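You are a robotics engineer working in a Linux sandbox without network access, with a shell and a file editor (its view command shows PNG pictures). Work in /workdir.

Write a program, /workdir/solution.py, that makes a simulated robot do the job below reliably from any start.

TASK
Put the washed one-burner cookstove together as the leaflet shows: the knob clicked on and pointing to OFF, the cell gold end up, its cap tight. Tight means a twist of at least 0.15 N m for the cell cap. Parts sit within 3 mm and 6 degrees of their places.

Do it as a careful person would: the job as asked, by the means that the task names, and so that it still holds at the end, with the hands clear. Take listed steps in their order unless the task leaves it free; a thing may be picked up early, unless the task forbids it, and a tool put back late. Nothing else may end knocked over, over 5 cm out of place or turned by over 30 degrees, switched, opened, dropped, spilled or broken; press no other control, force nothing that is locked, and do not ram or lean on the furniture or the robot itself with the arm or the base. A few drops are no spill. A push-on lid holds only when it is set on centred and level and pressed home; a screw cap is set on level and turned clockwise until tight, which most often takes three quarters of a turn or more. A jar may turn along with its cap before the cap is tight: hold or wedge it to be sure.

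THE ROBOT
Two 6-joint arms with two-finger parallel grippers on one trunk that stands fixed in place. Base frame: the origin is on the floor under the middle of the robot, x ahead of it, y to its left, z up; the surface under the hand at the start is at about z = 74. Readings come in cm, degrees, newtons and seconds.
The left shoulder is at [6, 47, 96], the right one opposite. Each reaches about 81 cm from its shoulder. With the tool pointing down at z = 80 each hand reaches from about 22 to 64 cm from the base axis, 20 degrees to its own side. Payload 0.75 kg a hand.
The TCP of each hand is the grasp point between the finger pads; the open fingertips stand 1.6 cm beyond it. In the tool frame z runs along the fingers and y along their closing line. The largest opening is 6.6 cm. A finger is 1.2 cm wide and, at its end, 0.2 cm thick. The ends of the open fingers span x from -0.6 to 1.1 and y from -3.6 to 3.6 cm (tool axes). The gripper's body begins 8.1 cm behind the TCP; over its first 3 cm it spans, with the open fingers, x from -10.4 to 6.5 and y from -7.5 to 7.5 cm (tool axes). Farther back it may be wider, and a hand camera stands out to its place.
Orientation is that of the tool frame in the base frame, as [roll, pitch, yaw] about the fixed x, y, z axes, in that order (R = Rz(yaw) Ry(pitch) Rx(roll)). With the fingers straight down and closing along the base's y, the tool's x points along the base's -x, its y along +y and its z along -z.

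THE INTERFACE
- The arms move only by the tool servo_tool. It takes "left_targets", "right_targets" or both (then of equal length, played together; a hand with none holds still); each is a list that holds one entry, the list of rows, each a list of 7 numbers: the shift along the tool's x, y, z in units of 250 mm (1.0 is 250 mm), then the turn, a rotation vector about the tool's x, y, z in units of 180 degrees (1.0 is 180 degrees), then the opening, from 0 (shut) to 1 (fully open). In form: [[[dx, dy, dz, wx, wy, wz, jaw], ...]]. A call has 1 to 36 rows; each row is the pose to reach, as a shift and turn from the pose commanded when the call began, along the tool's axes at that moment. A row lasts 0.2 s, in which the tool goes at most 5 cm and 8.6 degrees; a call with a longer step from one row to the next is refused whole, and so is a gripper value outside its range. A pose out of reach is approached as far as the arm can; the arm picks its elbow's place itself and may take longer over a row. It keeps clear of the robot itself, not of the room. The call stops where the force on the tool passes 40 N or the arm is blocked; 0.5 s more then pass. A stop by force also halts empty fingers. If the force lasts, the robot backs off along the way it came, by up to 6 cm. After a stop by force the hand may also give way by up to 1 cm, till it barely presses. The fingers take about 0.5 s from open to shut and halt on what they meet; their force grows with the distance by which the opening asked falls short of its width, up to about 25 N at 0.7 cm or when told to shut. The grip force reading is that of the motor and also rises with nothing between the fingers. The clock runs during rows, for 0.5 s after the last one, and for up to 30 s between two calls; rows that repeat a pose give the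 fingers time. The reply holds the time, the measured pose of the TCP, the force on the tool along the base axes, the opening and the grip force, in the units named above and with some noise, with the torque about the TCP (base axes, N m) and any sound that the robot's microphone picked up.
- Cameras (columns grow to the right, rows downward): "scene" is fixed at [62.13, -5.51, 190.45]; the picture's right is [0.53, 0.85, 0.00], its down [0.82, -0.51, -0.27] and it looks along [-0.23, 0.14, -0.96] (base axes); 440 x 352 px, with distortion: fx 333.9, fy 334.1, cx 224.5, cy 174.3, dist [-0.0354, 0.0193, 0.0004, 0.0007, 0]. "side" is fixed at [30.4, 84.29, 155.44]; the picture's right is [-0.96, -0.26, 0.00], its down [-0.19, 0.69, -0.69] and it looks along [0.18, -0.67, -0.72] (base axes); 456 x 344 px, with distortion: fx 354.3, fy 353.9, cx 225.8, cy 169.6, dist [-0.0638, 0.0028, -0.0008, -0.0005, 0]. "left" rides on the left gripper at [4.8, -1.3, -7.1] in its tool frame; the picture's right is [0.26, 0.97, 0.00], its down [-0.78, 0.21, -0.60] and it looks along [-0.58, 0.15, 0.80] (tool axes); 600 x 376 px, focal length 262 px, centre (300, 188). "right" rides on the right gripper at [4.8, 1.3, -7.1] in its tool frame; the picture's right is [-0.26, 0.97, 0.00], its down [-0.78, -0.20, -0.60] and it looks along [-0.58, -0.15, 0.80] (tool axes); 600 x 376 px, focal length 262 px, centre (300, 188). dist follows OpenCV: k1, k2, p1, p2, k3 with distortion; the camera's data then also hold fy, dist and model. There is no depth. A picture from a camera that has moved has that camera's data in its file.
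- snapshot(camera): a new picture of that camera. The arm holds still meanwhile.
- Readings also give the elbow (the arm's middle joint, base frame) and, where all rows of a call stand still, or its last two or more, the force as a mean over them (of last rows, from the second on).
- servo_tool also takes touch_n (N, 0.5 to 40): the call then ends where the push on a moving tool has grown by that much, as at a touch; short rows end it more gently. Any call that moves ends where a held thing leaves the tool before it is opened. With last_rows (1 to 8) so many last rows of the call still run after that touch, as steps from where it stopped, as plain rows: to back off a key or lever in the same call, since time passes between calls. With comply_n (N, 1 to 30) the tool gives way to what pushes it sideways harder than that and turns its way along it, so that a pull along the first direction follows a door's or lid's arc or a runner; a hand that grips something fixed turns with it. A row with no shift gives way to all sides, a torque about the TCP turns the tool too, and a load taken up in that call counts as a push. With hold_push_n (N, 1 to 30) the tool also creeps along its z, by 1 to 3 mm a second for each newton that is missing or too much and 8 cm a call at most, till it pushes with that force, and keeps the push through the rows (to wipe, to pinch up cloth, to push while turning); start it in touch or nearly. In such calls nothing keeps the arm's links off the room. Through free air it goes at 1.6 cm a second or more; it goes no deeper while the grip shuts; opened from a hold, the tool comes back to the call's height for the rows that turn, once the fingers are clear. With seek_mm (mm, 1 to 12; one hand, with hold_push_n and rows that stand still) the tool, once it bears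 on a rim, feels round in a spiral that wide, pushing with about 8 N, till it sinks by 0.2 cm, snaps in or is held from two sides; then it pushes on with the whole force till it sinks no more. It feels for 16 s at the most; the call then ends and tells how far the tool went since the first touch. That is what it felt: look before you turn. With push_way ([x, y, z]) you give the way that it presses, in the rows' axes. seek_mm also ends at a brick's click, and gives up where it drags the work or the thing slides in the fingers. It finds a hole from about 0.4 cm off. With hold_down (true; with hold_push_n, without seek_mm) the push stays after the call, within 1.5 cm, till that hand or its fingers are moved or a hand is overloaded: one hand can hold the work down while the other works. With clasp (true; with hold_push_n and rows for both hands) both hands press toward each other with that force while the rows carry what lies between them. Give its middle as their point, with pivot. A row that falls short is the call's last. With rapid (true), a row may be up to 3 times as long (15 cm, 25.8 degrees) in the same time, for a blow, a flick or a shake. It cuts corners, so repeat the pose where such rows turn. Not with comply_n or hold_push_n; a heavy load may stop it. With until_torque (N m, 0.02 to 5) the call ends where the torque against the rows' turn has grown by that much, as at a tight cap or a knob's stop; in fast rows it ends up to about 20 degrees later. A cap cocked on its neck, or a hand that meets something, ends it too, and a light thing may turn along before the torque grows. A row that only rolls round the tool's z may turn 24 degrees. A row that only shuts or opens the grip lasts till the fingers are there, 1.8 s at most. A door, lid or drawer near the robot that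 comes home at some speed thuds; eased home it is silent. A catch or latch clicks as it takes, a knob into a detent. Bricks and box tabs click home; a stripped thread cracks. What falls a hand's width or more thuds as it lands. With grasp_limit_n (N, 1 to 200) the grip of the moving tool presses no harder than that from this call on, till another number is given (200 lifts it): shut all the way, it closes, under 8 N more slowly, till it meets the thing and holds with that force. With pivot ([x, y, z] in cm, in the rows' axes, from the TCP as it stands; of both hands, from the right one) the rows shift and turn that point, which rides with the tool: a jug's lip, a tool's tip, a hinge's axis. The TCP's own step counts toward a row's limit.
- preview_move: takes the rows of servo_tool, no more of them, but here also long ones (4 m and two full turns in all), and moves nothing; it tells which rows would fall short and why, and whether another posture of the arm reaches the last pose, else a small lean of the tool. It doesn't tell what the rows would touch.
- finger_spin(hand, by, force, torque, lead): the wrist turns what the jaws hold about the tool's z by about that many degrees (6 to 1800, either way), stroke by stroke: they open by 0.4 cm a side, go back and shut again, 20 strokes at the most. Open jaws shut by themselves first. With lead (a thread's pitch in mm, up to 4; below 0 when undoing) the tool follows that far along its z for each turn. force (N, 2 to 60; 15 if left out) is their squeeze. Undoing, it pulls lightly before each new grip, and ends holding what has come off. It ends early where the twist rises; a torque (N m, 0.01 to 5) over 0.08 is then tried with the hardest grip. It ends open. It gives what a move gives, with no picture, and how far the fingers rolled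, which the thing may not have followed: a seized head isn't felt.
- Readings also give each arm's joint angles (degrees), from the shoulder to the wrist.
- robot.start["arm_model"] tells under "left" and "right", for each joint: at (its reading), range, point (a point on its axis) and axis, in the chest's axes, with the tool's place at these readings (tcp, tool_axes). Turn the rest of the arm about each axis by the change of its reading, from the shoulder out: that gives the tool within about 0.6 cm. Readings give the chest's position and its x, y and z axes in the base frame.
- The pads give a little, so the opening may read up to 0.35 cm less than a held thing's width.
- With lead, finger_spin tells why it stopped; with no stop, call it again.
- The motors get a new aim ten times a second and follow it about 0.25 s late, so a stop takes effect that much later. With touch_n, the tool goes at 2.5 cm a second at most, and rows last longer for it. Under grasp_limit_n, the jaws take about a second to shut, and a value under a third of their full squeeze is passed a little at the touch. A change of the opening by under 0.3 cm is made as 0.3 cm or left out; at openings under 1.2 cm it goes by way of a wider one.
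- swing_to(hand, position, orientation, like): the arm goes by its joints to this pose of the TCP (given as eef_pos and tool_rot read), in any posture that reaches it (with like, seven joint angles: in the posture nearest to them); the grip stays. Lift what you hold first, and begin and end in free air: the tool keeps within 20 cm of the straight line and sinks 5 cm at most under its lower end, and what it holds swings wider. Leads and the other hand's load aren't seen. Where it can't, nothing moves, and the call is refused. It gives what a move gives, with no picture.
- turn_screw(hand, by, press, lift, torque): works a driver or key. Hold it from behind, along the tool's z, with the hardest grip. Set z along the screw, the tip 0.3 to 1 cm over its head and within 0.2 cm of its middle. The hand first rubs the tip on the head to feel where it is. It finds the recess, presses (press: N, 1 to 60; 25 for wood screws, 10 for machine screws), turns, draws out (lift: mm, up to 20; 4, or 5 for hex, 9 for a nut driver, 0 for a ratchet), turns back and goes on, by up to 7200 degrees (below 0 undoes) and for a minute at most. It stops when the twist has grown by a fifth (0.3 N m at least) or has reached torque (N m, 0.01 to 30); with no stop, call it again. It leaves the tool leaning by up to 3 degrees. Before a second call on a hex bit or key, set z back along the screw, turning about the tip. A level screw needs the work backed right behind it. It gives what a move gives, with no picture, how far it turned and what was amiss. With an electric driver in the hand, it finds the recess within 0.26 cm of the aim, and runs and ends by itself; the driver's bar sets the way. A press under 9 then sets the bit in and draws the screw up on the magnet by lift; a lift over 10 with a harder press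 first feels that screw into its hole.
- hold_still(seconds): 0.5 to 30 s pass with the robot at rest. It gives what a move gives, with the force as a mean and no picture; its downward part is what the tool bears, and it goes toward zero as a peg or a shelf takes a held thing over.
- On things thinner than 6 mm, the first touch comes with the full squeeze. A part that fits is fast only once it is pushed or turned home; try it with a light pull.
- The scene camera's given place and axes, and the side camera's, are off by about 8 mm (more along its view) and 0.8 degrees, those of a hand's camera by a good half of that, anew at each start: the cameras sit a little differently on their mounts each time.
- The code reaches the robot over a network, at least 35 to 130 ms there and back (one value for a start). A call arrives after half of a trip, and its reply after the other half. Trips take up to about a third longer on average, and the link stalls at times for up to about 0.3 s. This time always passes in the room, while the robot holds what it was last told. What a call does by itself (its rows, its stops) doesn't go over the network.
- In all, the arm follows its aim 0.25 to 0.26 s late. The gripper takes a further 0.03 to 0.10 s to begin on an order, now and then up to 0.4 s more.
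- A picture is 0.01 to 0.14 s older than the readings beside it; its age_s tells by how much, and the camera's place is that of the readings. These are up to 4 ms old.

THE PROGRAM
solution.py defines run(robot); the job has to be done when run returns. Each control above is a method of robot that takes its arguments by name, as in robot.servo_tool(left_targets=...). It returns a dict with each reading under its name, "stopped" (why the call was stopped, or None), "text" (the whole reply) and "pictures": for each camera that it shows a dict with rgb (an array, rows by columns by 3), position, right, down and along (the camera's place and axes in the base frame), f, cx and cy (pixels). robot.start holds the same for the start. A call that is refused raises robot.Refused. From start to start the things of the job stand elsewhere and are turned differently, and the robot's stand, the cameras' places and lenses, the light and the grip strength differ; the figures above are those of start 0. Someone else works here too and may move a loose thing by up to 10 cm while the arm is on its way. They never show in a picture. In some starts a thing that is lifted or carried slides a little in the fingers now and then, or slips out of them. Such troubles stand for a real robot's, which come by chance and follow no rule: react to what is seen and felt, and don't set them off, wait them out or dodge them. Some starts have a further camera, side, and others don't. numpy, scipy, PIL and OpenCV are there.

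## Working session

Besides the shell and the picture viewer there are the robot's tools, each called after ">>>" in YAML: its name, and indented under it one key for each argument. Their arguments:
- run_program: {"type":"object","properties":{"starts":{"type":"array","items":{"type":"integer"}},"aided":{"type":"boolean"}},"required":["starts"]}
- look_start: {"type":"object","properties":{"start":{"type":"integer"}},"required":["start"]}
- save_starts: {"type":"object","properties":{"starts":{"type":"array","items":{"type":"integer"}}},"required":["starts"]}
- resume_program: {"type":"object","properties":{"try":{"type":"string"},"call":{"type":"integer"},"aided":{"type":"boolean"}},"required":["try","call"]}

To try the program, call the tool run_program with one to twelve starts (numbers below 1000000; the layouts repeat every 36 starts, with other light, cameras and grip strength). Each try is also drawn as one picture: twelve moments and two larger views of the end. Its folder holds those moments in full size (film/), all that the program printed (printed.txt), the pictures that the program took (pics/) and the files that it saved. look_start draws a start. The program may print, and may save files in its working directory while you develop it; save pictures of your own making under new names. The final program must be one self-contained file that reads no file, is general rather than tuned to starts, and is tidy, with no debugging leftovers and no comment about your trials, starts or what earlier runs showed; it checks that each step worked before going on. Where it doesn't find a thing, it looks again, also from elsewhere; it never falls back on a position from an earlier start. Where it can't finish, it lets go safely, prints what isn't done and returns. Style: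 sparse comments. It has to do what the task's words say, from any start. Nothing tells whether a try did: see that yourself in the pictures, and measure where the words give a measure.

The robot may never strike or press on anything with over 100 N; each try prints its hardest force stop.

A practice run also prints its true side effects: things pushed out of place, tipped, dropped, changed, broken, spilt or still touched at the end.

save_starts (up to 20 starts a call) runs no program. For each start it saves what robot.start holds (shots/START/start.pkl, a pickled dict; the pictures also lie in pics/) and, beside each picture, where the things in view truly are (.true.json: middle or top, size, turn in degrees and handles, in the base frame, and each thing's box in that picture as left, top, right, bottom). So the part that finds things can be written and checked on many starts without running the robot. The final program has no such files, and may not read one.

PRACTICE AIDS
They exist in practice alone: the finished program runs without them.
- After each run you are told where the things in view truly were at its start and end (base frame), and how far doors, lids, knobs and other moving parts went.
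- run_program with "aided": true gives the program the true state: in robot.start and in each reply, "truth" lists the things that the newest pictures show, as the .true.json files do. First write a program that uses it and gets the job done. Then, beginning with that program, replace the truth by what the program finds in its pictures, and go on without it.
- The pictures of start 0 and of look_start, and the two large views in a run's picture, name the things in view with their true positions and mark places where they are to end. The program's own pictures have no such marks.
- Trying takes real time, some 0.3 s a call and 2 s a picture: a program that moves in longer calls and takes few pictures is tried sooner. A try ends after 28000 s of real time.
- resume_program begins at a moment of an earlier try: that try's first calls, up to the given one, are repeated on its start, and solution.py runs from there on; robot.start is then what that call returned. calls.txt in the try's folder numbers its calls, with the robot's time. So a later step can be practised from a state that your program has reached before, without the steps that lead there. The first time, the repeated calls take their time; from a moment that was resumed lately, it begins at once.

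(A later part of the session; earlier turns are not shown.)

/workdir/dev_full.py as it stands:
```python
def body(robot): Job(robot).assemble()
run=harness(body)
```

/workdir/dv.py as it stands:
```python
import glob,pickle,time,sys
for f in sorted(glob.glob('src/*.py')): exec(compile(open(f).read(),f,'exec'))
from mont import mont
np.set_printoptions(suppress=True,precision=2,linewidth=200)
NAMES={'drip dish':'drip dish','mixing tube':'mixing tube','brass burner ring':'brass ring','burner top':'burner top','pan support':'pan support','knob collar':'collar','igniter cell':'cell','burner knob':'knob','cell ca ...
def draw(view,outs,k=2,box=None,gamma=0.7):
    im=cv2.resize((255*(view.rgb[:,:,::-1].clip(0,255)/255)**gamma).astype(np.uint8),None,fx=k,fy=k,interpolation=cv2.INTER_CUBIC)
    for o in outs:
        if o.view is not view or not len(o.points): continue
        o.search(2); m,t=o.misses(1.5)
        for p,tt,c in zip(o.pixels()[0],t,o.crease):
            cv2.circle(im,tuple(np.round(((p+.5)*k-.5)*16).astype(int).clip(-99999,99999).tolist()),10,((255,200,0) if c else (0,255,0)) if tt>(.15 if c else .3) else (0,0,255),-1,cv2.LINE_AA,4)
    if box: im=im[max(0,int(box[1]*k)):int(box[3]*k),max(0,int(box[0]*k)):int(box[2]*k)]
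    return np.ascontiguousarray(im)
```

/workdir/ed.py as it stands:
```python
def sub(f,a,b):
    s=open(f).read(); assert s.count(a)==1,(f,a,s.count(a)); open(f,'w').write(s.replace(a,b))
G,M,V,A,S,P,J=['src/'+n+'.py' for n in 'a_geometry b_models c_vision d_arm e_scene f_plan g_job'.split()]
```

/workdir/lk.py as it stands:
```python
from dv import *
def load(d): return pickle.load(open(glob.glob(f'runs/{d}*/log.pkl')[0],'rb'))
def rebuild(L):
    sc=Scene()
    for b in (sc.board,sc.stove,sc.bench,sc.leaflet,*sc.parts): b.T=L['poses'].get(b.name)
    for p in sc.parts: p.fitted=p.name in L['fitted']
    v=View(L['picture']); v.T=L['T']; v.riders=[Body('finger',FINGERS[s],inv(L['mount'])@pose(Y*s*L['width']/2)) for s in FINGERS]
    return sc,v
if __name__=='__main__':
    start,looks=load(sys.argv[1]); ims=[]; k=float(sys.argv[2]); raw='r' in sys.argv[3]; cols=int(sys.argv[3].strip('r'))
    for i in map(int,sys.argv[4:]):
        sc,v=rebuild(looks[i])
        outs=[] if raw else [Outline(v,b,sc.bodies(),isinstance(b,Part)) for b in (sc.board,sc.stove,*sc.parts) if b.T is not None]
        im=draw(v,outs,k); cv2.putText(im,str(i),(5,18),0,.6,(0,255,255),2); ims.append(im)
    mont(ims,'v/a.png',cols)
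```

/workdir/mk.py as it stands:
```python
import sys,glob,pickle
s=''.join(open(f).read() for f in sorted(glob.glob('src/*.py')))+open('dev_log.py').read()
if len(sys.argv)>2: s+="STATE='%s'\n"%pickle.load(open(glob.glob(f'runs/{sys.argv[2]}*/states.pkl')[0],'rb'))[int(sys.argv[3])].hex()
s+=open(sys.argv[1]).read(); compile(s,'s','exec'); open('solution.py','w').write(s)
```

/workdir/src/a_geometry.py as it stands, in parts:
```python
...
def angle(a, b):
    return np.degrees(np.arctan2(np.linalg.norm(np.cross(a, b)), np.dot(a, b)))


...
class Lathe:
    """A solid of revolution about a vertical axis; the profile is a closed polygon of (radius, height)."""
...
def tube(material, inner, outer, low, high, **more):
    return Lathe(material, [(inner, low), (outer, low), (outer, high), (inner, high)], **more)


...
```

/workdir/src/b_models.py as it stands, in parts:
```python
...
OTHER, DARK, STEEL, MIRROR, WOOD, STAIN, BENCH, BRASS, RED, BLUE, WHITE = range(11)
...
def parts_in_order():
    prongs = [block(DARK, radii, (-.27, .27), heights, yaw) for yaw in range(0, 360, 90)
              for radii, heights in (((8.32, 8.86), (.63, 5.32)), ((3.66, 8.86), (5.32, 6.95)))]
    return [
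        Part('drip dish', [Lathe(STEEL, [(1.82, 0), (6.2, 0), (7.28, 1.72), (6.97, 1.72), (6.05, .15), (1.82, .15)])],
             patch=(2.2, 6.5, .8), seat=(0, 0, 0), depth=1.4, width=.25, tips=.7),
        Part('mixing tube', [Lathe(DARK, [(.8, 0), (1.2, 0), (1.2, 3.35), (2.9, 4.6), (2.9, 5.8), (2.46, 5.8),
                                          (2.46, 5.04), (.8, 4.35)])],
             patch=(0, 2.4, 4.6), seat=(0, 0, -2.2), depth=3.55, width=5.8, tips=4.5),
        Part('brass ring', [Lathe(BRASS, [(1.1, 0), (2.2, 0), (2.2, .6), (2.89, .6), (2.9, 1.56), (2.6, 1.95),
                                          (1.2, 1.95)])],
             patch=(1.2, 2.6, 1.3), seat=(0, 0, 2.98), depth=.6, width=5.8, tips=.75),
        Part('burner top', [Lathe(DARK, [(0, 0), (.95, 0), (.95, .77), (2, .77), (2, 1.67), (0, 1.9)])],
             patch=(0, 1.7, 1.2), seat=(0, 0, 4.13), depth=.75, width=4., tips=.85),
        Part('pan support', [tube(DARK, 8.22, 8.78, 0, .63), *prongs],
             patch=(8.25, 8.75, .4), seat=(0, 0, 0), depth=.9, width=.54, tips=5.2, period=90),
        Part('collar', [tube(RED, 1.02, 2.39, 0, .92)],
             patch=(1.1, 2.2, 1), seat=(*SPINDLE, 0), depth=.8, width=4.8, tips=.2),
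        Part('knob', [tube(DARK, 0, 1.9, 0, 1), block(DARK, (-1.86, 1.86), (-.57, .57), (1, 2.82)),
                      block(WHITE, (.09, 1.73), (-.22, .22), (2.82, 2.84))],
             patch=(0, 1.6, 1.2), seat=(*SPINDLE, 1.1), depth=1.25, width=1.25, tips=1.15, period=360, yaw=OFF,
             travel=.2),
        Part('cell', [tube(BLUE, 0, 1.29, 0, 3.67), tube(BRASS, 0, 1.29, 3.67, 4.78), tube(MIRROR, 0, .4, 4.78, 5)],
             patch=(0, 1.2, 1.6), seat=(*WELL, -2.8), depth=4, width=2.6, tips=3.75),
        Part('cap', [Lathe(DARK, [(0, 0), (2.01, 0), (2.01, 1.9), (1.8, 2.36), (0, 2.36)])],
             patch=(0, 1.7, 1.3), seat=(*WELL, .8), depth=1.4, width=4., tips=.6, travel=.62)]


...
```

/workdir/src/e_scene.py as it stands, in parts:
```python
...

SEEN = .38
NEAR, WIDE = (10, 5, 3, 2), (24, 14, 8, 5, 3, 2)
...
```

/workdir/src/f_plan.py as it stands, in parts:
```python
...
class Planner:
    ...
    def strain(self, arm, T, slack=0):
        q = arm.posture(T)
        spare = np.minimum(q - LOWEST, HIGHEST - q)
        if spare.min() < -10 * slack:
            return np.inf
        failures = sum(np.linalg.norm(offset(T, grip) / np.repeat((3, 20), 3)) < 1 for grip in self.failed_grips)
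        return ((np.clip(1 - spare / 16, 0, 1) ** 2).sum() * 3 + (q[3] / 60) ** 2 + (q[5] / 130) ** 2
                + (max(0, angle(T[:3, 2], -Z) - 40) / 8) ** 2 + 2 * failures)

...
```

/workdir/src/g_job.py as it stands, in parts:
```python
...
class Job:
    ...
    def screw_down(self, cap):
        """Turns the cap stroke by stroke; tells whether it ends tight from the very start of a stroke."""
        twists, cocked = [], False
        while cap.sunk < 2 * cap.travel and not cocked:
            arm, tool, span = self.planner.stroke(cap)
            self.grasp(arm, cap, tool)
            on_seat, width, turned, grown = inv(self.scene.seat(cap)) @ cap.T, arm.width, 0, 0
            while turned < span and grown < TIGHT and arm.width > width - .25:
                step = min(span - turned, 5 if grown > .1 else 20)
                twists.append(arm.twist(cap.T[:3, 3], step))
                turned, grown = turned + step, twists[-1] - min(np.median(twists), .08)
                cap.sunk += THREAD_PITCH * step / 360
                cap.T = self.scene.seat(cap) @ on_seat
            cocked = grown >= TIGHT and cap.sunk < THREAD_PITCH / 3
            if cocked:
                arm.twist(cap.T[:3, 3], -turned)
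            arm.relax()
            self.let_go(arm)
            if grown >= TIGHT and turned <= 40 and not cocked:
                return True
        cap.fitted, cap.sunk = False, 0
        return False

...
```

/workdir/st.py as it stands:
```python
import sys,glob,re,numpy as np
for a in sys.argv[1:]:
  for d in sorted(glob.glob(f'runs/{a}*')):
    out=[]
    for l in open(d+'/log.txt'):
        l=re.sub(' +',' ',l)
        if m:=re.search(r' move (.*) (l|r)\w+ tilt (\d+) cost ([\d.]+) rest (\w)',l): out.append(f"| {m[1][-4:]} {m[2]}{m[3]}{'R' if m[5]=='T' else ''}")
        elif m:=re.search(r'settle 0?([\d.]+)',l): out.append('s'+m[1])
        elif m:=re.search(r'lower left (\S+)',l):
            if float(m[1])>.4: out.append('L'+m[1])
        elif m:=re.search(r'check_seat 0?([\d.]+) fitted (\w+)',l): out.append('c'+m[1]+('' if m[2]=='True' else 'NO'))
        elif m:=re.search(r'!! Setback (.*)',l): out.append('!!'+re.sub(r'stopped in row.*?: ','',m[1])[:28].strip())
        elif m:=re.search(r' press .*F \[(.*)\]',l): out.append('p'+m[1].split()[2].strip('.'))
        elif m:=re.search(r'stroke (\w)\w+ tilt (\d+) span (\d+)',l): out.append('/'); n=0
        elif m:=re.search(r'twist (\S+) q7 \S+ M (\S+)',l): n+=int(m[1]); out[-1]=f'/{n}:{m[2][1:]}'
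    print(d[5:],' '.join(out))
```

```bash
cd /workdir && python3 - <<'EOF'
from ed import *
sub(M,"[(0, 0), (2.01, 0), (2.01, 1.9), (1.8, 2.36), (0, 2.36)]","[(0, 0), (1.98, 0), (1.85, 2.39), (0, 2.39)]")
sub(M,"[tube(RED, 1.02, 2.39, 0, .92)]","[Lathe(RED, [(1, 0), (2.39, 0), (2.39, .68), (2.29, .92), (1, .92)])]")
sub(J,"5 if grown > .1 else 20)","5 if grown > .1 else 13)")
sub(S,"SEEN = .38","SEEN = .36")
EOF
awk '$1>=92 && $1<=128' runs/029_start11/log.txt | grep -vE "trim|> " | sed -E 's/ +/ /g; s/lag \[[^]]*\]//' | cut -c1-230 | head -34
```

```text
 94 160.0 set_jaw 6.6  F [-9. 4. 2.] w 6.59
 94 160.0 travel left to [42.95 24.1 84.35] tilt 35 miss [ 0.02 0.07 -0.13 0.1 -0.21 -0.19]  F [-9. 4. 2.] w 6.59
 95 160.0 look #22 left q [-20. 35. 88. -27. 76. 135.] cam 0.41 [ 0.18 -0.02 0.03 -0.34 0.08 -0.05]
 95 160.0 settle 0.39 mixing tube seat [-19.28 19.66 -4.81] tilt [ 0. -0.] | true [40.5, 22.6, 78.1] T0 y89.0 err [ 0.3 0.06 -0.01]
 96 162.1 glide miss [ 0.04 0.1 -0.06 0.15 -0.04 -0.34]  F [11. -3. -4.] w 6.59
 97 163.9 glide miss [ 0.05 0.05 -0.06 0.12 -0.11 -0.11]  F [ 2. -1. 4.] w 6.59
 98 165.4 set_jaw 0.0  F [ 7. 1. 10.] w 5.71
 99 167.6 glide miss [-0.17 0.08 -0.37 0.45 0.13 -0.08]  F [-2. 1. -8.] w 5.71 load [-19.47 19.78 -1.98]
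 100 167.6 place_load 0.50 grip moved [-0.43 -0.09 0.58 0.98 -0. -0.67]
 100 167.6 look #23 left q [-22. 33. 93. -30. 72. 131.] cam 0.64 [ 0.06 0.02 0.03 -0.11 0.2 0.12] mixing tube seat [-19.97 19.35 -2.17] tilt [1.2 1.2] | true [40.4, 22.6, 81.0] T2 y89.0 err [-0.22 -0.29 -0.27]
 103 181.5 set_jaw 0.0  F [-7. 10. -0.] w 5.69 load [-19.46 19.51 -3.62]
 103 181.5 travel left to [41.2 21.44 82.89] tilt 35 miss [-0.16 -0.12 -0.11 -0.16 0.17 -0. ]  F [-7. 10. -0.] w 5.69 load [-19.46 19.51 -3.62]
 104 181.5 place_load 0.53 grip moved [-0.12 0.12 0.05 -1.02 -3.66 1.48]
 104 181.5 look #24 left q [ -50. 39. 84. 31. 80. -132.] cam 0.65 [-0.04 -0.05 -0.07 -0.45 0.22 0.09] mixing tube seat [-19.62 19.56 -3.66] tilt [3.4 1.1] | true [40.5, 22.4, 79.4] T5 y-65.0 err [ 0.03 0. -0.16]
 107 195.2 set_jaw 0.0  F [ 3. -0. 1.] w 5.69 load [-19.55 19.84 -3.8 ]
 107 195.2 travel left to [41.83 23.24 82.93] tilt 31 miss [-0.22 0.13 -0.29 0.57 0.39 -0.18]  F [ 3. -0. 1.] w 5.69 load [-19.55 19.84 -3.8 ]
 108 195.2 place_load 0.53 grip moved [-0.03 0.03 0.04 -0.15 -0.17 0.08]
 108 195.2 look #25 left q [-22. 29. 102. -32. 59. 122.] cam 0.44 [-0.01 0.1 0.02 0.12 -0.05 0.07] mixing tube seat [-19.6 19.88 -3.8 ] tilt [0.5 0.3] | true [40.6, 22.9, 79.2] T1 y101.0 err [-0.04 -0. -0.1 ]
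 109 197.3 glide miss [-0.14 0.19 -0.2 0.66 0.58 0.09]  F [-10. 4. 3.] w 5.69 load [-19.49 19.91 -4.67]
 110 197.3 place_load 0.53 grip moved [-0. 0. 0. -0.02 -0.04 0.01]
 110 197.3 look #26 left q [-22. 30. 102. -32. 59. 122.] cam 0.43 [-0.02 -0.04 -0. 0.02 0.08 0.02] mixing tube seat [-19.53 19.87 -4.67] tilt [0.6 0.7] | true [40.7, 22.9, 78.3] T1 y101.0 err [-0.04 -0.03 -0.07]
 112 200.3 glide miss [-0.25 0.09 -0.19 0.26 0.46 -0.03]  F [-10. 5. -1.] w 5.69 load [-19.59 19.77 -4.69]
 114 202.8 glide miss [-0.28 0.08 -0.27 0.3 0.53 -0.28]  F [-13. 5. -1.] w 5.69 load [-19.63 19.77 -4.77]
 115 204.0 glide miss [-0.26 0.12 -0.27 0.34 0.81 -0.34]  F [-14. 7. -0.] w 5.69 load [-19.64 19.81 -4.77]
 116 205.2 glide miss [-0.32 0.12 -0.22 0.57 0.61 0.01]  F [-16. 7. -1.] w 5.69 load [-19.67 19.83 -4.72]
 117 207.1 glide miss [-0.22 -0.06 0.33 0.03 0.45 -0.04]  F [ 4. -1. 3.] w 5.69 load [-19.55 19.59 -4.89]
 118 208.7 glide miss [-0.24 -0.12 0.45 -0.23 0.41 0.17]  F [-22. 9. 13.] w 5.69 load [-19.57 19.5 -4.93]
 119 209.9 relax  F [-2. 2. 6.] w 5.69 load [-19.57 19.47 -4.92]
 119 209.9 lower left -0.12
 120 211.4 set_jaw 7.2  F [ 0. -1. -1.] w 6.59
 121 213.6 glide miss [ 0.31 -0.19 0.07 -0.46 -0.7 0.08]  F [-2. 0. -6.] w 6.59
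 122 213.6 look #27 left q [-19. 28. 100. -32. 62. 123.] cam 0.55 [ 0.03 0.01 -0.02 0.14 0.13 0.05]
 122 213.6 settle 0.68 mixing tube seat [-19.51 19.57 -4.77] tilt [-0. 0.] | true [40.6, 22.6, 78.1] T0 y100.0 err [-0.01 -0.01 0.03]
 122 213.6 move mixing tube left tilt 35 cost 4.2 rest False
```

```bash
cd /workdir && python3 - <<'EOF'
from ed import *
sub(P,"""                + (max(0, angle(T[:3, 2], -Z) - 40) / 8) ** 2 + 2 * failures)""",
"""                + (max(0, angle(T[:3, 2], -Z) - 40) / 8) ** 2 + bool(arm.load) * abs(q[5] - arm.q[5]) / 200 + 2 * failures)""")
EOF
python3 mk.py dev_full.py
```

```text
(no output)
```

>>> run_program:
  starts: [109,110,111,115,116,118,120,123,125,130,131,133]
  aided: true

```text
start 109: the program ran to its end; ended at 719 s after 450 calls; force stops 0; side effects: none; picture: runs/030_start109/film.png
truly, at the start (base frame, cm): drip dish middle [60.6, -37.0, 76.0], turned -110.0 degrees; mixing tube middle [41.0, 25.0, 78.1], turned -16.0 degrees; brass burner ring middle [42.2, 42.4, 75.0], turned -161.0 degrees; burner top middle [33.8, 27.2, 76.1], turned -90.0 degrees; pan support middle [55.5, 24.0, 78.7], turned -90.0 degrees; knob collar middle [43.5, -22.0, 76.3], turned -90.0 degrees; igniter cell middle [52.5, -21.1, 77.7], turned 85.0 degrees; burner knob middle [45.3, -30.6, 76.6], turned -21.0 degrees; cell cap middle [43.5, -37.0, 76.4], turned 16.0 degrees; one-burner stove body middle [51.2, -3.2, 79.9], turned -90.0 degrees; burner parts board middle [50.0, -2.0, 75.7], turned -90.0 degrees
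truly, at the end (base frame, cm): drip dish middle [55.4, -1.9, 83.0], turned -120.0 degrees; mixing tube middle [55.3, -2.0, 82.9], turned -133.0 degrees; brass burner ring middle [55.3, -2.0, 86.1], turned 60.0 degrees; burner top middle [55.4, -2.0, 87.2], turned 146.0 degrees; pan support middle [55.3, -1.9, 85.7], turned -90.0 degrees; knob collar middle [41.3, 4.6, 82.6], turned -78.0 degrees; igniter cell middle [41.3, -9.4, 81.9], turned 97.0 degrees; burner knob middle [41.3, 4.5, 84.5], turned -87.0 degrees; cell cap middle [41.3, -9.5, 83.6], turned 20.0 degrees
drip dish: stopped in row 6 (right hand): the held thing left the tool; the commanded pose is now the measured one
mixing tube: stopped in row 4 (left hand): the held thing left the tool; the commanded pose is now the measured one
The stove is put together.

start 110: the program ran to its end; ended at 653 s after 417 calls; force stops 0; side effects: none; picture: runs/030_start110/film.png
truly, at the start (base frame, cm): drip dish middle [57.0, -21.5, 76.0], turned -90.0 degrees; mixing tube middle [39.0, 22.5, 78.1], turned -90.0 degrees; brass burner ring middle [43.6, 43.0, 76.2], turned -155.0 degrees; burner top middle [32.4, 44.5, 75.1], turned -148.0 degrees; pan support middle [55.5, 29.0, 78.7], turned -90.0 degrees; knob collar middle [43.5, -17.0, 76.3], turned -90.0 degrees; igniter cell middle [34.4, -31.8, 77.7], turned -164.0 degrees; burner knob middle [41.7, -25.1, 76.6], turned -97.0 degrees; cell cap middle [39.4, -39.3, 75.9], turned -96.0 degrees; one-burner stove body middle [51.2, 1.8, 79.9], turned -90.0 degrees; burner parts board middle [50.0, 3.0, 75.7], turned -90.0 degrees
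truly, at the end (base frame, cm): drip dish middle [55.4, 3.0, 83.0], turned -60.0 degrees; mixing tube middle [55.2, 3.0, 82.9], turned -134.0 degrees; brass burner ring middle [55.2, 3.0, 86.1], turned 90.0 degrees; burner top middle [55.1, 3.0, 87.2], turned -36.0 degrees; pan support middle [55.2, 2.9, 85.7], turned -90.0 degrees; knob collar middle [41.3, 9.6, 82.6], turned -119.0 degrees; igniter cell middle [41.3, -4.4, 81.9], turned -138.0 degrees; burner knob middle [41.3, 9.5, 84.5], turned -88.0 degrees; cell cap middle [41.2, -4.5, 83.6], turned -31.0 degrees
brass ring: stopped in row 9 (left hand): the held thing left the tool; the commanded pose is now the measured one
The stove is put together.

start 111: the program ran to its end; ended at 928 s after 533 calls; force stops 0; side effects: gs tube on the floor; picture: runs/030_start111/film.png
truly, at the start (base frame, cm): drip dish middle [58.2, -28.9, 76.0], turned 137.0 degrees; mixing tube middle [28.7, 23.1, 78.1], turned -107.0 degrees; brass burner ring middle [42.5, 38.7, 76.2], turned 153.0 degrees; burner top middle [27.3, 37.6, 75.1], turned 24.0 degrees; pan support middle [50.5, 24.0, 78.7], turned -90.0 degrees; knob collar middle [38.5, -22.0, 76.3], turned -90.0 degrees; igniter cell middle [48.5, -44.3, 76.5], turned 179.0 degrees; burner knob middle [36.7, -33.3, 76.6], turned 41.0 degrees; cell cap middle [40.2, -44.3, 75.9], turned 96.0 degrees; one-burner stove body middle [46.2, -3.2, 79.9], turned -90.0 degrees; burner parts board middle [45.0, -2.0, 75.7], turned -90.0 degrees
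truly, at the end (base frame, cm): drip dish middle [50.3, -1.9, 83.0], turned 143.0 degrees; mixing tube middle [23.0, -42.9, 2.1], turned 168.0 degrees; brass burner ring middle [42.5, 38.7, 76.2], turned 153.0 degrees; burner top middle [27.3, 37.6, 75.1], turned 24.0 degrees; pan support middle [50.5, 24.0, 78.7], turned -90.0 degrees; knob collar middle [38.5, -22.0, 76.3], turned -90.0 degrees; igniter cell middle [48.5, -44.3, 76.5], turned 179.0 degrees; burner knob middle [36.7, -33.3, 76.6], turned 41.0 degrees; cell cap middle [40.2, -44.3, 75.9], turned 96.0 degrees
mixing tube: stopped in row 3 (left hand): the held thing left the tool; the commanded pose is now the measured one
mixing tube: it is not where it was seen
mixing tube: it is nowhere to be seen
mixing tube: it is nowhere to be seen
mixing tube: it is nowhere to be seen
mixing tube: it is nowhere to be seen
mixing tube: it is nowhere to be seen
mixing tube: it is nowhere to be seen
Not done: mixing tube, brass ring, burner top, pan support, collar, knob, cell, cap

start 115: the program ran to its end; ended at 720 s after 451 calls; force stops 0; side effects: none; picture: runs/030_start115/film.png
truly, at the start (base frame, cm): drip dish middle [59.5, -29.6, 76.0], turned -93.0 degrees; mixing tube middle [39.0, 27.5, 78.1], turned -90.0 degrees; brass burner ring middle [33.9, 35.2, 76.2], turned -79.0 degrees; burner top middle [34.3, 51.7, 74.9], turned -64.0 degrees; pan support middle [55.5, 34.0, 78.7], turned -90.0 degrees; knob collar middle [43.5, -12.0, 76.3], turned -90.0 degrees; igniter cell middle [44.7, -36.0, 76.5], turned -9.0 degrees; burner knob middle [43.2, -27.9, 76.6], turned 140.0 degrees; cell cap middle [33.1, -35.5, 75.2], turned -161.0 degrees; one-burner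 stove body middle [51.2, 6.8, 79.9], turned -90.0 degrees; burner parts board middle [50.0, 8.0, 75.7], turned -90.0 degrees
truly, at the end (base frame, cm): drip dish middle [55.3, 7.8, 83.0], turned -115.0 degrees; mixing tube middle [55.3, 7.9, 82.9], turned -75.0 degrees; brass burner ring middle [55.3, 7.9, 86.1], turned -47.0 degrees; burner top middle [55.3, 7.9, 87.2], turned 174.0 degrees; pan support middle [55.3, 7.8, 85.7], turned -90.0 degrees; knob collar middle [41.3, 14.5, 82.6], turned -165.0 degrees; igniter cell middle [41.3, 0.4, 81.9], turned 17.0 degrees; burner knob middle [41.2, 14.4, 84.5], turned -90.0 degrees; cell cap middle [41.3, 0.4, 83.6], turned -179.0 degrees; roti box handle middle [47.5, -74.5, 76.1], turned -90.0 degrees
cell: it is not where it was seen
cap: no grip in reach takes it to its seat
The stove is put together.

start 116: the program ran to its end; ended at 615 s after 397 calls; force stops 0; side effects: none; picture: runs/030_start116/film.png
truly, at the start (base frame, cm): drip dish middle [56.6, -27.7, 76.0], turned -95.0 degrees; mixing tube middle [29.2, 15.3, 78.1], turned 177.0 degrees; brass burner ring middle [30.4, 28.5, 76.2], turned -32.0 degrees; burner top middle [32.4, 41.1, 74.9], turned -132.0 degrees; pan support middle [50.5, 28.6, 78.7], turned 110.0 degrees; knob collar middle [38.5, -22.0, 76.3], turned -90.0 degrees; igniter cell middle [28.8, -18.8, 77.7], turned -53.0 degrees; burner knob middle [50.2, -44.2, 76.1], turned -12.0 degrees; cell cap middle [39.6, -33.0, 76.4], turned -166.0 degrees; one-burner stove body middle [46.2, -3.2, 79.9], turned -90.0 degrees; burner parts board middle [45.0, -2.0, 75.7], turned -90.0 degrees
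truly, at the end (base frame, cm): drip dish middle [50.4, -1.9, 83.0], turned -103.0 degrees; mixing tube middle [50.3, -1.9, 82.9], turned 148.0 degrees; brass burner ring middle [50.4, -2.0, 86.1], turned 59.0 degrees; burner top middle [50.4, -2.0, 87.2], turned 108.0 degrees; pan support middle [50.3, -1.8, 85.7], turned 90.0 degrees; knob collar middle [36.3, 4.6, 82.6], turned -75.0 degrees; igniter cell middle [36.3, -9.4, 81.9], turned -45.0 degrees; burner knob middle [36.2, 4.5, 84.5], turned -89.0 degrees; cell cap middle [36.3, -9.5, 83.6], turned -170.0 degrees
The stove is put together.

start 118: the program ran to its end; ended at 661 s after 427 calls; force stops 0; side effects: none; picture: runs/030_start118/film.png
truly, at the start (base frame, cm): drip dish middle [52.0, -26.5, 76.0], turned -90.0 degrees; mixing tube middle [30.9, 19.5, 78.1], turned -90.0 degrees; brass burner ring middle [42.6, 40.3, 75.7], turned -71.0 degrees; burner top middle [28.1, 40.1, 75.1], turned 156.0 degrees; pan support middle [50.5, 24.0, 78.7], turned -90.0 degrees; knob collar middle [38.5, -22.0, 76.3], turned -90.0 degrees; igniter cell middle [31.4, -39.0, 77.7], turned 123.0 degrees; burner knob middle [49.5, -37.6, 76.6], turned -19.0 degrees; cell cap middle [36.6, -32.2, 76.4], turned -169.0 degrees; one-burner stove body middle [46.2, -3.3, 79.9], turned -90.0 degrees; burner parts board middle [45.0, -2.0, 75.7], turned -90.0 degrees
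truly, at the end (base frame, cm): drip dish middle [50.4, -1.9, 83.0], turned -102.0 degrees; mixing tube middle [50.3, -2.0, 82.9], turned -134.0 degrees; brass burner ring middle [50.4, -2.1, 86.1], turned 165.0 degrees; burner top middle [50.4, -2.1, 87.2], turned -2.0 degrees; pan support middle [50.4, -1.9, 85.7], turned -180.0 degrees; knob collar middle [36.2, 4.5, 82.6], turned -75.0 degrees; igniter cell middle [36.2, -9.5, 81.9], turned 161.0 degrees; burner knob middle [36.2, 4.5, 84.5], turned -91.0 degrees; cell cap middle [36.3, -9.5, 83.6], turned -164.0 degrees
cell: it is not where it was seen
The stove is put together.

start 120: the program ran to its end; ended at 653 s after 434 calls; force stops 0; side effects: none; picture: runs/030_start120/film.png
truly, at the start (base frame, cm): drip dish middle [61.7, -17.3, 76.0], turned 13.0 degrees; mixing tube middle [34.8, 26.1, 78.1], turned -153.0 degrees; brass burner ring middle [35.1, 39.7, 76.2], turned 26.0 degrees; burner top middle [39.9, 52.3, 74.9], turned -138.0 degrees; pan support middle [52.3, 37.5, 78.7], turned -8.0 degrees; knob collar middle [43.5, -12.0, 76.3], turned -90.0 degrees; igniter cell middle [38.7, -35.7, 76.5], turned -77.0 degrees; burner knob middle [36.7, -27.3, 76.6], turned -81.0 degrees; cell cap middle [54.1, -30.7, 76.4], turned -49.0 degrees; one-burner stove body middle [51.2, 6.8, 79.9], turned -90.0 degrees; burner parts board middle [50.0, 8.0, 75.7], turned -90.0 degrees
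truly, at the end (base frame, cm): drip dish middle [55.3, 8.1, 83.0], turned 4.0 degrees; mixing tube middle [55.2, 8.0, 82.9], turned -174.0 degrees; brass burner ring middle [55.3, 8.0, 86.1], turned -53.0 degrees; burner top middle [55.3, 8.0, 87.2], turned 116.0 degrees; pan support middle [55.2, 8.0, 85.7], turned 0.0 degrees; knob collar middle [41.2, 14.6, 82.6], turned -149.0 degrees; igniter cell middle [41.2, 0.5, 81.9], turned -46.0 degrees; burner knob middle [41.2, 14.5, 84.5], turned -88.0 degrees; cell cap middle [41.2, 0.5, 83.6], turned -43.0 degrees; roti box handle middle [47.5, -74.5, 76.1], turned -90.0 degrees
The stove is put together.

start 123: the program ran to its end; ended at 583 s after 341 calls; force stops 0; side effects: none; picture: runs/030_start123/film.png
truly, at the start (base frame, cm): drip dish middle [63.0, -26.6, 76.0], turned -140.0 degrees; mixing tube middle [47.1, 45.6, 76.9], turned -9.0 degrees; brass burner ring middle [32.6, 38.5, 75.8], turned 12.0 degrees; burner top middle [32.3, 10.9, 75.1], turned 10.0 degrees; pan support middle [55.5, 29.0, 78.7], turned -90.0 degrees; knob collar middle [43.5, -17.0, 76.3], turned -90.0 degrees; igniter cell middle [32.2, -28.1, 76.5], turned -28.0 degrees; burner knob middle [42.9, -23.6, 76.6], turned 44.0 degrees; cell cap middle [48.0, -37.4, 76.4], turned 119.0 degrees; one-burner stove body middle [51.2, 1.8, 79.9], turned -90.0 degrees; burner parts board middle [50.0, 3.0, 75.7], turned -90.0 degrees
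truly, at the end (base frame, cm): drip dish middle [55.3, 3.0, 83.0], turned -136.0 degrees; mixing tube middle [55.3, 3.0, 82.9], turned -91.0 degrees; brass burner ring middle [55.4, 2.9, 86.1], turned 119.0 degrees; burner top middle [55.4, 2.9, 87.2], turned -85.0 degrees; pan support middle [55.2, 2.9, 85.7], turned -90.0 degrees; knob collar middle [41.2, 9.6, 82.6], turned -120.0 degrees; igniter cell middle [41.2, -4.5, 81.9], turned -8.0 degrees; burner knob middle [41.2, 9.5, 84.5], turned -88.0 degrees; cell cap middle [48.0, -37.4, 76.4], turned 119.0 degrees
cap: no grip in reach takes it to its seat
cap: no grip in reach takes it to its seat
cap: no grip in reach takes it to its seat
cap: no grip in reach takes it to its seat
cap: no grip in reach takes it to its seat
cap: no grip in reach takes it to its seat
cap: no grip in reach takes it to its seat
cap: no grip in reach takes it to its seat
Not done: cap

start 125: the program ran to its end; ended at 672 s after 438 calls; force stops 0; side effects: none; picture: runs/030_start125/film.png
truly, at the start (base frame, cm): drip dish middle [60.5, -29.9, 76.0], turned 89.0 degrees; mixing tube middle [38.1, 23.0, 78.1], turned -150.0 degrees; brass burner ring middle [41.9, 42.0, 75.0], turned -139.0 degrees; burner top middle [32.3, 12.6, 75.1], turned -27.0 degrees; pan support middle [55.5, 24.0, 78.7], turned -90.0 degrees; knob collar middle [43.5, -22.0, 76.3], turned -90.0 degrees; igniter cell middle [47.6, -35.7, 77.7], turned -77.0 degrees; burner knob middle [36.0, -32.2, 76.6], turned 33.0 degrees; cell cap middle [51.5, -42.3, 76.4], turned -11.0 degrees; one-burner stove body middle [51.2, -3.2, 79.9], turned -90.0 degrees; burner parts board middle [50.0, -2.0, 75.7], turned -90.0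 degrees
truly, at the end (base frame, cm): drip dish middle [55.3, -1.8, 83.0], turned 82.0 degrees; mixing tube middle [55.3, -1.9, 82.9], turned 108.0 degrees; brass burner ring middle [55.4, -2.0, 86.1], turned 77.0 degrees; burner top middle [55.4, -1.9, 87.2], turned -56.0 degrees; pan support middle [55.4, -1.9, 85.7], turned -90.0 degrees; knob collar middle [41.3, 4.5, 82.6], turned -82.0 degrees; igniter cell middle [41.3, -9.5, 81.9], turned -45.0 degrees; burner knob middle [41.3, 4.5, 84.5], turned -90.0 degrees; cell cap middle [41.3, -9.5, 83.6], turned 8.0 degrees
drip dish: stopped in row 1 (right hand): the held thing left the tool; the commanded pose is now the measured one
The stove is put together.

start 130: the program ran to its end; ended at 647 s after 428 calls; force stops 0; side effects: none; picture: runs/030_start130/film.png
truly, at the start (base frame, cm): drip dish middle [55.5, -23.7, 76.0], turned -126.0 degrees; mixing tube middle [34.0, 27.5, 78.1], turned -90.0 degrees; brass burner ring middle [30.9, 35.8, 76.2], turned 46.0 degrees; burner top middle [38.3, 52.1, 74.9], turned 96.0 degrees; pan support middle [50.5, 34.0, 78.7], turned -90.0 degrees; knob collar middle [38.5, -12.0, 76.3], turned -90.0 degrees; igniter cell middle [40.8, -26.7, 77.7], turned -17.0 degrees; burner knob middle [29.8, -19.7, 76.6], turned -133.0 degrees; cell cap middle [40.2, -19.6, 76.4], turned 156.0 degrees; one-burner stove body middle [46.2, 6.8, 79.9], turned -90.0 degrees; burner parts board middle [45.0, 8.0, 75.7], turned -90.0 degrees
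truly, at the end (base frame, cm): drip dish middle [50.3, 8.2, 83.0], turned -151.0 degrees; mixing tube middle [50.3, 8.0, 82.9], turned -96.0 degrees; brass burner ring middle [50.3, 8.0, 86.1], turned 63.0 degrees; burner top middle [50.3, 8.1, 87.2], turned 15.0 degrees; pan support middle [50.3, 8.0, 85.7], turned -90.0 degrees; knob collar middle [36.2, 14.5, 82.6], turned -152.0 degrees; igniter cell middle [36.2, 0.6, 81.9], turned 7.0 degrees; burner knob middle [36.2, 14.5, 84.5], turned -90.0 degrees; cell cap middle [36.2, 0.5, 83.6], turned 152.0 degrees; roti box handle middle [42.5, -74.5, 76.1], turned -90.0 degrees
The stove is put together.

start 131: the program ran to its end; ended at 646 s after 426 calls; force stops 0; side effects: none; picture: runs/030_start131/film.png
truly, at the start (base frame, cm): drip dish middle [54.1, -32.4, 76.0], turned -45.0 degrees; mixing tube middle [29.7, 20.0, 78.1], turned -96.0 degrees; brass burner ring middle [30.4, 32.3, 76.2], turned -157.0 degrees; burner top middle [39.4, 45.2, 75.1], turned 93.0 degrees; pan support middle [50.5, 29.0, 78.7], turned -90.0 degrees; knob collar middle [38.5, -17.0, 76.3], turned -90.0 degrees; igniter cell middle [32.9, -30.3, 77.7], turned 127.0 degrees; burner knob middle [30.2, -40.6, 75.4], turned -9.0 degrees; cell cap middle [37.3, -40.4, 75.2], turned 31.0 degrees; one-burner stove body middle [46.2, 1.8, 79.9], turned -90.0 degrees; burner parts board middle [45.0, 3.0, 75.7], turned -90.0 degrees; burner leaflet middle [75.5, 4.4, 87.3], turned -89.0 degrees
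truly, at the end (base frame, cm): drip dish middle [50.3, 3.1, 83.0], turned -54.0 degrees; mixing tube middle [50.3, 2.9, 82.9], turned -110.0 degrees; brass burner ring middle [50.3, 2.9, 86.1], turned -121.0 degrees; burner top middle [50.4, 3.0, 87.2], turned -11.0 degrees; pan support middle [50.2, 2.9, 85.7], turned -90.0 degrees; knob collar middle [36.3, 9.5, 82.6], turned -105.0 degrees; igniter cell middle [36.3, -4.5, 81.9], turned 150.0 degrees; burner knob middle [36.2, 9.5, 84.5], turned -88.0 degrees; cell cap middle [36.3, -4.5, 83.6], turned 12.0 degrees
The stove is put together.

start 133: the program ran to its end; ended at 662 s after 415 calls; force stops 0; side effects: none; picture: runs/030_start133/film.png
truly, at the start (base frame, cm): drip dish middle [61.2, -30.6, 76.0], turned 144.0 degrees; mixing tube middle [39.0, 22.5, 78.1], turned -90.0 degrees; brass burner ring middle [39.0, 31.5, 76.2], turned -90.0 degrees; burner top middle [38.6, 47.3, 74.9], turned 164.0 degrees; pan support middle [55.6, 37.3, 78.7], turned 16.0 degrees; knob collar middle [43.5, -17.0, 76.3], turned -90.0 degrees; igniter cell middle [33.8, -34.5, 77.7], turned 10.0 degrees; burner knob middle [35.7, -22.0, 76.6], turned -21.0 degrees; cell cap middle [38.1, -41.4, 75.2], turned 128.0 degrees; one-burner stove body middle [51.2, 1.8, 79.9], turned -90.0 degrees; burner parts board middle [50.0, 3.0, 75.7], turned -90.0 degrees
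truly, at the end (base frame, cm): drip dish middle [55.3, 3.2, 83.0], turned 149.0 degrees; mixing tube middle [55.2, 3.0, 82.9], turned -58.0 degrees; brass burner ring middle [55.1, 3.0, 86.1], turned 1.0 degrees; burner top middle [55.2, 3.0, 87.2], turned -146.0 degrees; pan support middle [55.2, 2.9, 85.7], turned 0.0 degrees; knob collar middle [41.2, 9.6, 82.6], turned -102.0 degrees; igniter cell middle [41.2, -4.4, 81.9], turned 38.0 degrees; burner knob middle [41.2, 9.5, 84.5], turned -88.0 degrees; cell cap middle [41.2, -4.5, 83.6], turned 139.0 degrees
The stove is put together.
```

```bash
cd /workdir && python3 st.py 030
```

```text
030_start109 | dish r33 s.80 !!travel the held thing left t | dish r33 s.83 c.74 | tube l35 s.70 !!travel the held thing left t | tube l35 s.71 c.77 | ring l35 s.52 c.81 |  top l35 s.74 c.86 | port l40 s.73 c.83 | llar r12 s.81 c.85 | knob r20 s.92 c.78 p12 p22 c.83 | cell r0 s.78 c.79 | cap r2 s.70 c.64 /330:.01 /330:.08 /96:.37 /13:.55
030_start110 | dish r33 s.85 c.90 | tube l24 s.85 c.64 | ring l24 s.69 !!travel the held thing left t | ring l24 s.74 c.79 |  top l14 s.63 c.84 | port l24 s.86 c.80 | llar r24 s.79 c.86 | knob r30 s.79 c.83 p17 p20 c.84 | cell r0 s.79 c.74 | cap r25 s.66 c.64 /330:.06 /330:.08 /119:.34 /13:.41
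030_start111 | dish r33 s.79 c.79 | tube l24 s.73 !!set_jaw the held thing left | tube l24 s.12 !!grasp it is not where it was !!search it is nowhere to be s !!search it is nowhere to be s !!search it is nowhere to be s !!search it is nowhere to be s !!search it is nowhere to be s !!search it is nowhere to be s
030_start115 | dish r33 s.73 c.73 | tube l18 s.84 c.57 | ring l18 s.79 c.77 |  top l16 s.66 c.87 | port l12 s.84 c.78 | llar r40 s.72 c.81 | knob r18R s.77 s.79 | knob l0 s.82 c.83 p18 c.82 | cell r6 s.07 !!grasp it is not where it was | cell r6 s.72 L0.42 c.70 !!move no grip in reach takes | cap r6 s.57 c.59 /330:.05 /330:.05 /117:.42 /13:.56
030_start116 | dish r33 s.85 c.79 | tube r24 s.80 c.62 | ring l24 s.80 c.84 |  top l30 s.76 c.90 | port l24 s.84 c.81 | llar r6 s.84 c.85 | knob r32 s.85 c.87 p20 p19 c.84 | cell r0 s.79 c.85 | cap r0 s.71 c.67 /320:.10 /320:.02 /130:.35 /13:.52
030_start118 | dish r33 s.91 c.79 | tube l24 s.84 c.59 | ring l6 s.70 c.81 |  top l20 s.68 c.84 | port l24 s.86 c.82 | llar r6 s.84 c.81 | knob r10 s.93 c.84 p12 c.88 | cell r0 s.11 !!grasp it is not where it was | cell r0 s.81 c.81 | cap r1 s.74 c.64 /320:.05 /320:.12 /148:.33 /13:.51
030_start120 | dish r33 s.79 c.77 | tube l18 s.85 c.62 | ring l18 s.82 c.83 |  top l18 s.87 c.91 | port l12 s.85 c.83 | llar r40 s.80 c.84 | knob r18R s.80 s.82 | knob l0 s.83 c.79 p17 c.81 | cell r6 s.80 c.76 | cap r6 s.72 c.60 /330:.06 /330:.06 /114:.33 /23:.36
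030_start123 | dish r33 s.71 c.82 | tube l24 s.79 c.56 | ring l6 s.81 c.87 |  top l35 s.59 c.88 | port l24 s.81 c.79 | llar r24 s.70 c.82 | knob r30 s.88 c.79 p15 p25 c.85 | cell r0 s.70 c.80 !!move no grip in reach takes !!move no grip in reach takes !!move no grip in reach takes !!move no grip in reach takes !!move no grip in reach takes !!move no grip in reach takes !!move no grip in reach takes !!move no grip in reach takes
030_start125 | dish r33 s.72 !!travel the held thing left t | dish r33 s.75 c.79 | tube l35 s.74 c.80 | ring l35 s.66 c.89 |  top r35 s.65 c.86 | port l35 s.83 c.84 | llar r12 s.77 c.81 | knob r20 s.94 c.87 p17 p22 c.85 | cell r0 s.74 c.83 | cap r0 s.63 c.62 /330:.02 /330:.09 /104:.41 /13:.54
030_start130 | dish r33 s.79 c.83 | tube l6 s.78 c.57 | ring l6 s.70 c.71 |  top l6 s.77 c.80 | port l0 s.78 c.75 | llar r30 s.72 c.86 | knob r12R s.82 s.86 | knob l0 s.80 c.78 p18 c.78 | cell r0 s.76 L0.54 c.77 | cap r0 s.71 c.63 /320:.05 /320:.05 /148:.44 /28:.46
030_start131 | dish r33 s.78 c.77 | tube l18 s.81 c.61 | ring l18 s.81 c.82 |  top l8 s.72 c.80 | port l12 s.79 c.81 | llar r18 s.74 c.77 | knob r20 s.76 c.75 p17 p23 c.79 | cell r0 s.72 c.77 | cap r1 s.56 c.59 /320:.05 /320:.08 /158:.37 /13:.69
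030_start133 | dish r33 s.59 c.79 | tube l24 s.83 c.72 | ring l24 s.75 c.81 |  top l24 s.69 c.78 | port l24 s.79 c.82 | llar r24 s.74 c.78 | knob r30 s.70 c.78 p17 p22 c.80 | cell r0 s.76 L0.43 c.77 | cap r0 s.68 c.58 /330:.04 /330:.08 /124:.42 /13:.57
```

```bash
cd /workdir && n=$(grep -n "move mixing" runs/030_start111/log.txt | head -1 | cut -d: -f1); sed -n "$n,+62p" runs/030_start111/log.txt | grep -vE "trim|set_jaw [0-9]" | sed -E 's/ +/ /g; s/lag \[[^]]*\]//; s/ cam ([0-9.]+) \[[^]]*\]/ c\1/; s/miss \[[^]]*\]//' | cut -c1-220 | head -42; echo; grep -E "^cap|^burner top" runs/030_start123/log.txt runs/030_start115/log.txt| sed -E 's/ +/ /g' | cut -c1-200
```

```text
 79 118.9 move mixing tube left tilt 24 cost 2.3 rest False
 79 118.9 > grasp mixing tube
 82 128.2 travel left to [29.71 24.93 84.69] tilt 24   F [ 2. -0. 4.] w 6.60
 83 128.2 look #20 left q [-33. 1. 137. -36. 35. 96.] c0.65
 83 128.2 settle 0.73 mixing tube seat [-21.47 25.08 -4.8 ] tilt [-0. 0.] | true [28.7, 23.1, 78.1] T0 y-107.0 err [ 0.07 0.05 -0. ]
 84 130.4 glide   F [ 3. -1. 4.] w 6.60
 86 132.8 glide   F [-2. 1. -6.] w 6.60
 87 134.0 glide   F [-2. 2. -5.] w 6.60
 90 138.3 glide   F [2. 0. 3.] w 6.60
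 93 142.1 ** servo_tool ['stopped in row 3 (left hand): the held thing left the tool; the commanded pose is now the '] [([28.11, 23.96, 82.27], [0.5, 1.8, 4.8], 0.0, 23.3)]
 93 142.1 !! Setback set_jaw stopped in row 3 (left hand): the held thing left the tool; the commanded pose is now the measured one
 93 142.1 > recover mixing tube False
 95 145.7 ** servo_tool ['heard: thud, thud, thud, thud'] [([28.26, 25.12, 85.6], [-1.4, -0.1, -6.6], 1.49, 0.0)]
 95 145.7 glide   F [-1. -0. -7.] w 1.49
 97 147.3 move mixing tube left tilt 24 cost 2.3 rest False
 97 147.3 > grasp mixing tube
 99 154.1 travel left to [27.96 23.13 84.68] tilt 24   F [ 0. -1. 4.] w 6.60
 100 154.1 look #21 left q [-65. 3. 134. 36. 40. -96.] c0.67
 100 154.1 settle 0.12 mixing tube seat [-21.17 25.1 -4.8 ] tilt [ 0. -0.] | true [23.0, -42.9, 2.1] T68 y168.0 err [ 6.07 66.07 76. ]
 100 154.1 !! Setback grasp it is not where it was seen
 100 154.1 > recover mixing tube True
 102 157.9 glide   F [-0. -0. -3.] w 6.60
 102 157.9 > search mixing tube
 104 163.2 travel left to [27.59 25.87 92.24] tilt 10   F [-6. 5. -2.] w 6.60
 105 163.2 look #22 left q [-52. -2. 118. 7. 69. 29.] c0.73
 107 167.8 travel left to [26.55 22.36 92.24] tilt 10   F [-4. 7. -1.] w 6.60
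 108 167.8 look #23 left q [-50. 1. 115. -4. 70. -36.] c0.73
 108 167.8 > find_parts ['mixing tube']
 108 167.8 find_parts 
mixing tube unknown
 112 177.8 travel left to [25.6 59.17 91.04] tilt 10   F [1. 0. 5.] w 6.60
 113 177.8 look #24 left q [ 29. -16. 135. 7. 66. 32.] c0.63
 115 182.4 travel left to [28.76 57.32 91.04] tilt 10   F [-6. -4. -2.] w 6.60
 116 182.4 look #25 left q [ 30. -12. 132. -4. 66. -31.] c0.00
 116 182.4 > find_parts ['mixing tube']
 116 182.4 find_parts 
mixing tube unknown
 119 194.6 travel right to [ 54.97 -10.39 88.01] tilt 10   F [-14. -12. -1.] w 6.57
 120 194.6 look #26 right q [39. 55. 37. -5. 78. 22.] c0.84
 122 198.1 travel right to [ 57.2 -14.9 88.01] tilt 10   F [ 4. 4. -2.] w 6.57
 123 198.1 look #27 right q [ 32. 51. 45. 2. 75. -16.] c0.85
 123 198.1 > find_parts ['mixing tube']

runs/030_start123/log.txt:burner top seat [-22.67 7.94 -12.14] tilt [ 0.2 -11.7] | true [32.3, 10.9, 75.1] T11 y10.0 err [-0.05 -0.03 0.02]
runs/030_start123/log.txt:cap seat [ 7.25 -32.76 -6.39] tilt [166.9 43.4] | true [48.0, -37.4, 76.4] T0 y119.0 err [ 0.45 -0.06 -0.98]
runs/030_start123/log.txt:cap seat [ 6.83 -32.94 -6.18] tilt [ 4.2 163.4] | true [48.0, -37.4, 76.4] T0 y119.0 err [ 0.34 -0.12 -0.72]
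runs/030_start123/log.txt:cap seat [ 6.84 -32.91 -6.19] tilt [ 1.7 164.2] | true [48.0, -37.4, 76.4] T0 y119.0 err [ 0.34 -0.11 -0.74]
runs/030_start123/log.txt:cap seat [ 6.96 -32.87 -5.95] tilt [ 82.4 -153.3] | true [48.0, -37.4, 76.4] T0 y119.0 err [ 0.03 -0.15 -0.54]
runs/030_start123/log.txt:cap seat [ 6.81 -32.89 -6.16] tilt [ -0.6 162.5] | true [48.0, -37.4, 76.4] T0 y119.0 err [ 0.35 -0.12 -0.7 ]
runs/030_start123/log.txt:cap seat [ 6.96 -32.85 -5.94] tilt [ 69.2 -158.9] | true [48.0, -37.4, 76.4] T0 y119.0 err [ 0.02 -0.15 -0.53]
runs/030_start123/log.txt:cap seat [ 6.82 -32.87 -6.19] tilt [ -3.4 164. ] | true [48.0, -37.4, 76.4] T0 y119.0 err [ 0.33 -0.11 -0.74]
runs/030_start123/log.txt:cap seat [ 6.81 -32.85 -6.2 ] tilt [ 9.1 164. ] | true [48.0, -37.4, 76.4] T0 y119.0 err [ 0.32 -0.12 -0.75]
runs/030_start115/log.txt:burner top seat [-20.81 43.74 -12.29] tilt [-2.1 0.8] | true [34.3, 51.7, 74.9] T0 y-64.0 err [-0.02 0.04 0.09]
runs/030_start115/log.txt:cap seat [ -8.04 -35.94 -6.58] tilt [-101. -143.5] | true [33.1, -35.5, 75.2] T0 y-161.0 err [-0.07 0.08 0.03]
runs/030_start115/log.txt:cap seat [ -8.2 -35.86 -9. ] tilt [-0. -0.] | true [33.1, -35.5, 75.2] T0 y-161.0 err [-0.06 -0.04 -0.01]
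```

```bash
cd /workdir && awk '$1>=82 && $1<=93' runs/030_start111/log.txt | sed -E 's/ +/ /g' | cut -c1-200; python3 lk.py 030_start111 1.1 2 20 21
```

```text
 82 128.2 set_jaw 6.6 lag [-0.04 -0.16 0.09] F [ 2. -0. 4.] w 6.60
 82 128.2 travel left to [29.71 24.93 84.69] tilt 24 miss [-0.09 0.16 -0.25 0.21 0.33 0.27] lag [-0.04 -0.16 0.09] F [ 2. -0. 4.] w 6.60
 83 128.2 look #20 left q [-33. 1. 137. -36. 35. 96.] cam 0.65 [ 0.14 -0.9 0.26 -0.95 0.24 0.51]
 83 128.2 settle 0.73 mixing tube seat [-21.47 25.08 -4.8 ] tilt [-0. 0.] | true [28.7, 23.1, 78.1] T0 y-107.0 err [ 0.07 0.05 -0. ]
 84 130.4 glide miss [-0.13 0.06 -0.11 0.07 0.09 -0.52] lag [ 0.01 0.03 -0.09] F [ 3. -1. 4.] w 6.60
 84 130.4 > trim [-0.14 0.06 -0.11]
 86 132.8 glide miss [-0.15 0.15 -0.21 0.32 0.13 -0.05] lag [ 0.62 -0.52 1.16] F [-2. 1. -6.] w 6.60
 87 134.0 glide miss [-0.17 0.08 -0.16 -0.03 0.1 -0. ] lag [ 0.65 -0.48 1.13] F [-2. 2. -5.] w 6.60
 89 136.5 trim miss [ 0.02 0.04 -0.03] lag [ 0.5 -0.42 0.98] F [-1. -0. -4.] w 6.60
 90 138.3 glide miss [ 0.07 0.17 -0.05 0.52 0.05 -0.08] lag [-0.15 -0.08 -0.1 ] F [2. 0. 3.] w 6.60
 90 138.3 > trim [ 0.07 0.19 -0.05]
 92 140.7 trim miss [-0.12 -0.03 -0.19] lag [ 0.07 -0.04 0.11] F [0. 1. 3.] w 6.60
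 93 142.1 ** servo_tool ['stopped in row 3 (left hand): the held thing left the tool; the commanded pose is now the '] [([28.11, 23.96, 82.27], [0.5, 1.8, 4.8], 0.0, 23.3)]
 93 142.1 !! Setback set_jaw stopped in row 3 (left hand): the held thing left the tool; the commanded pose is now the measured one
 93 142.1 > recover mixing tube False
```

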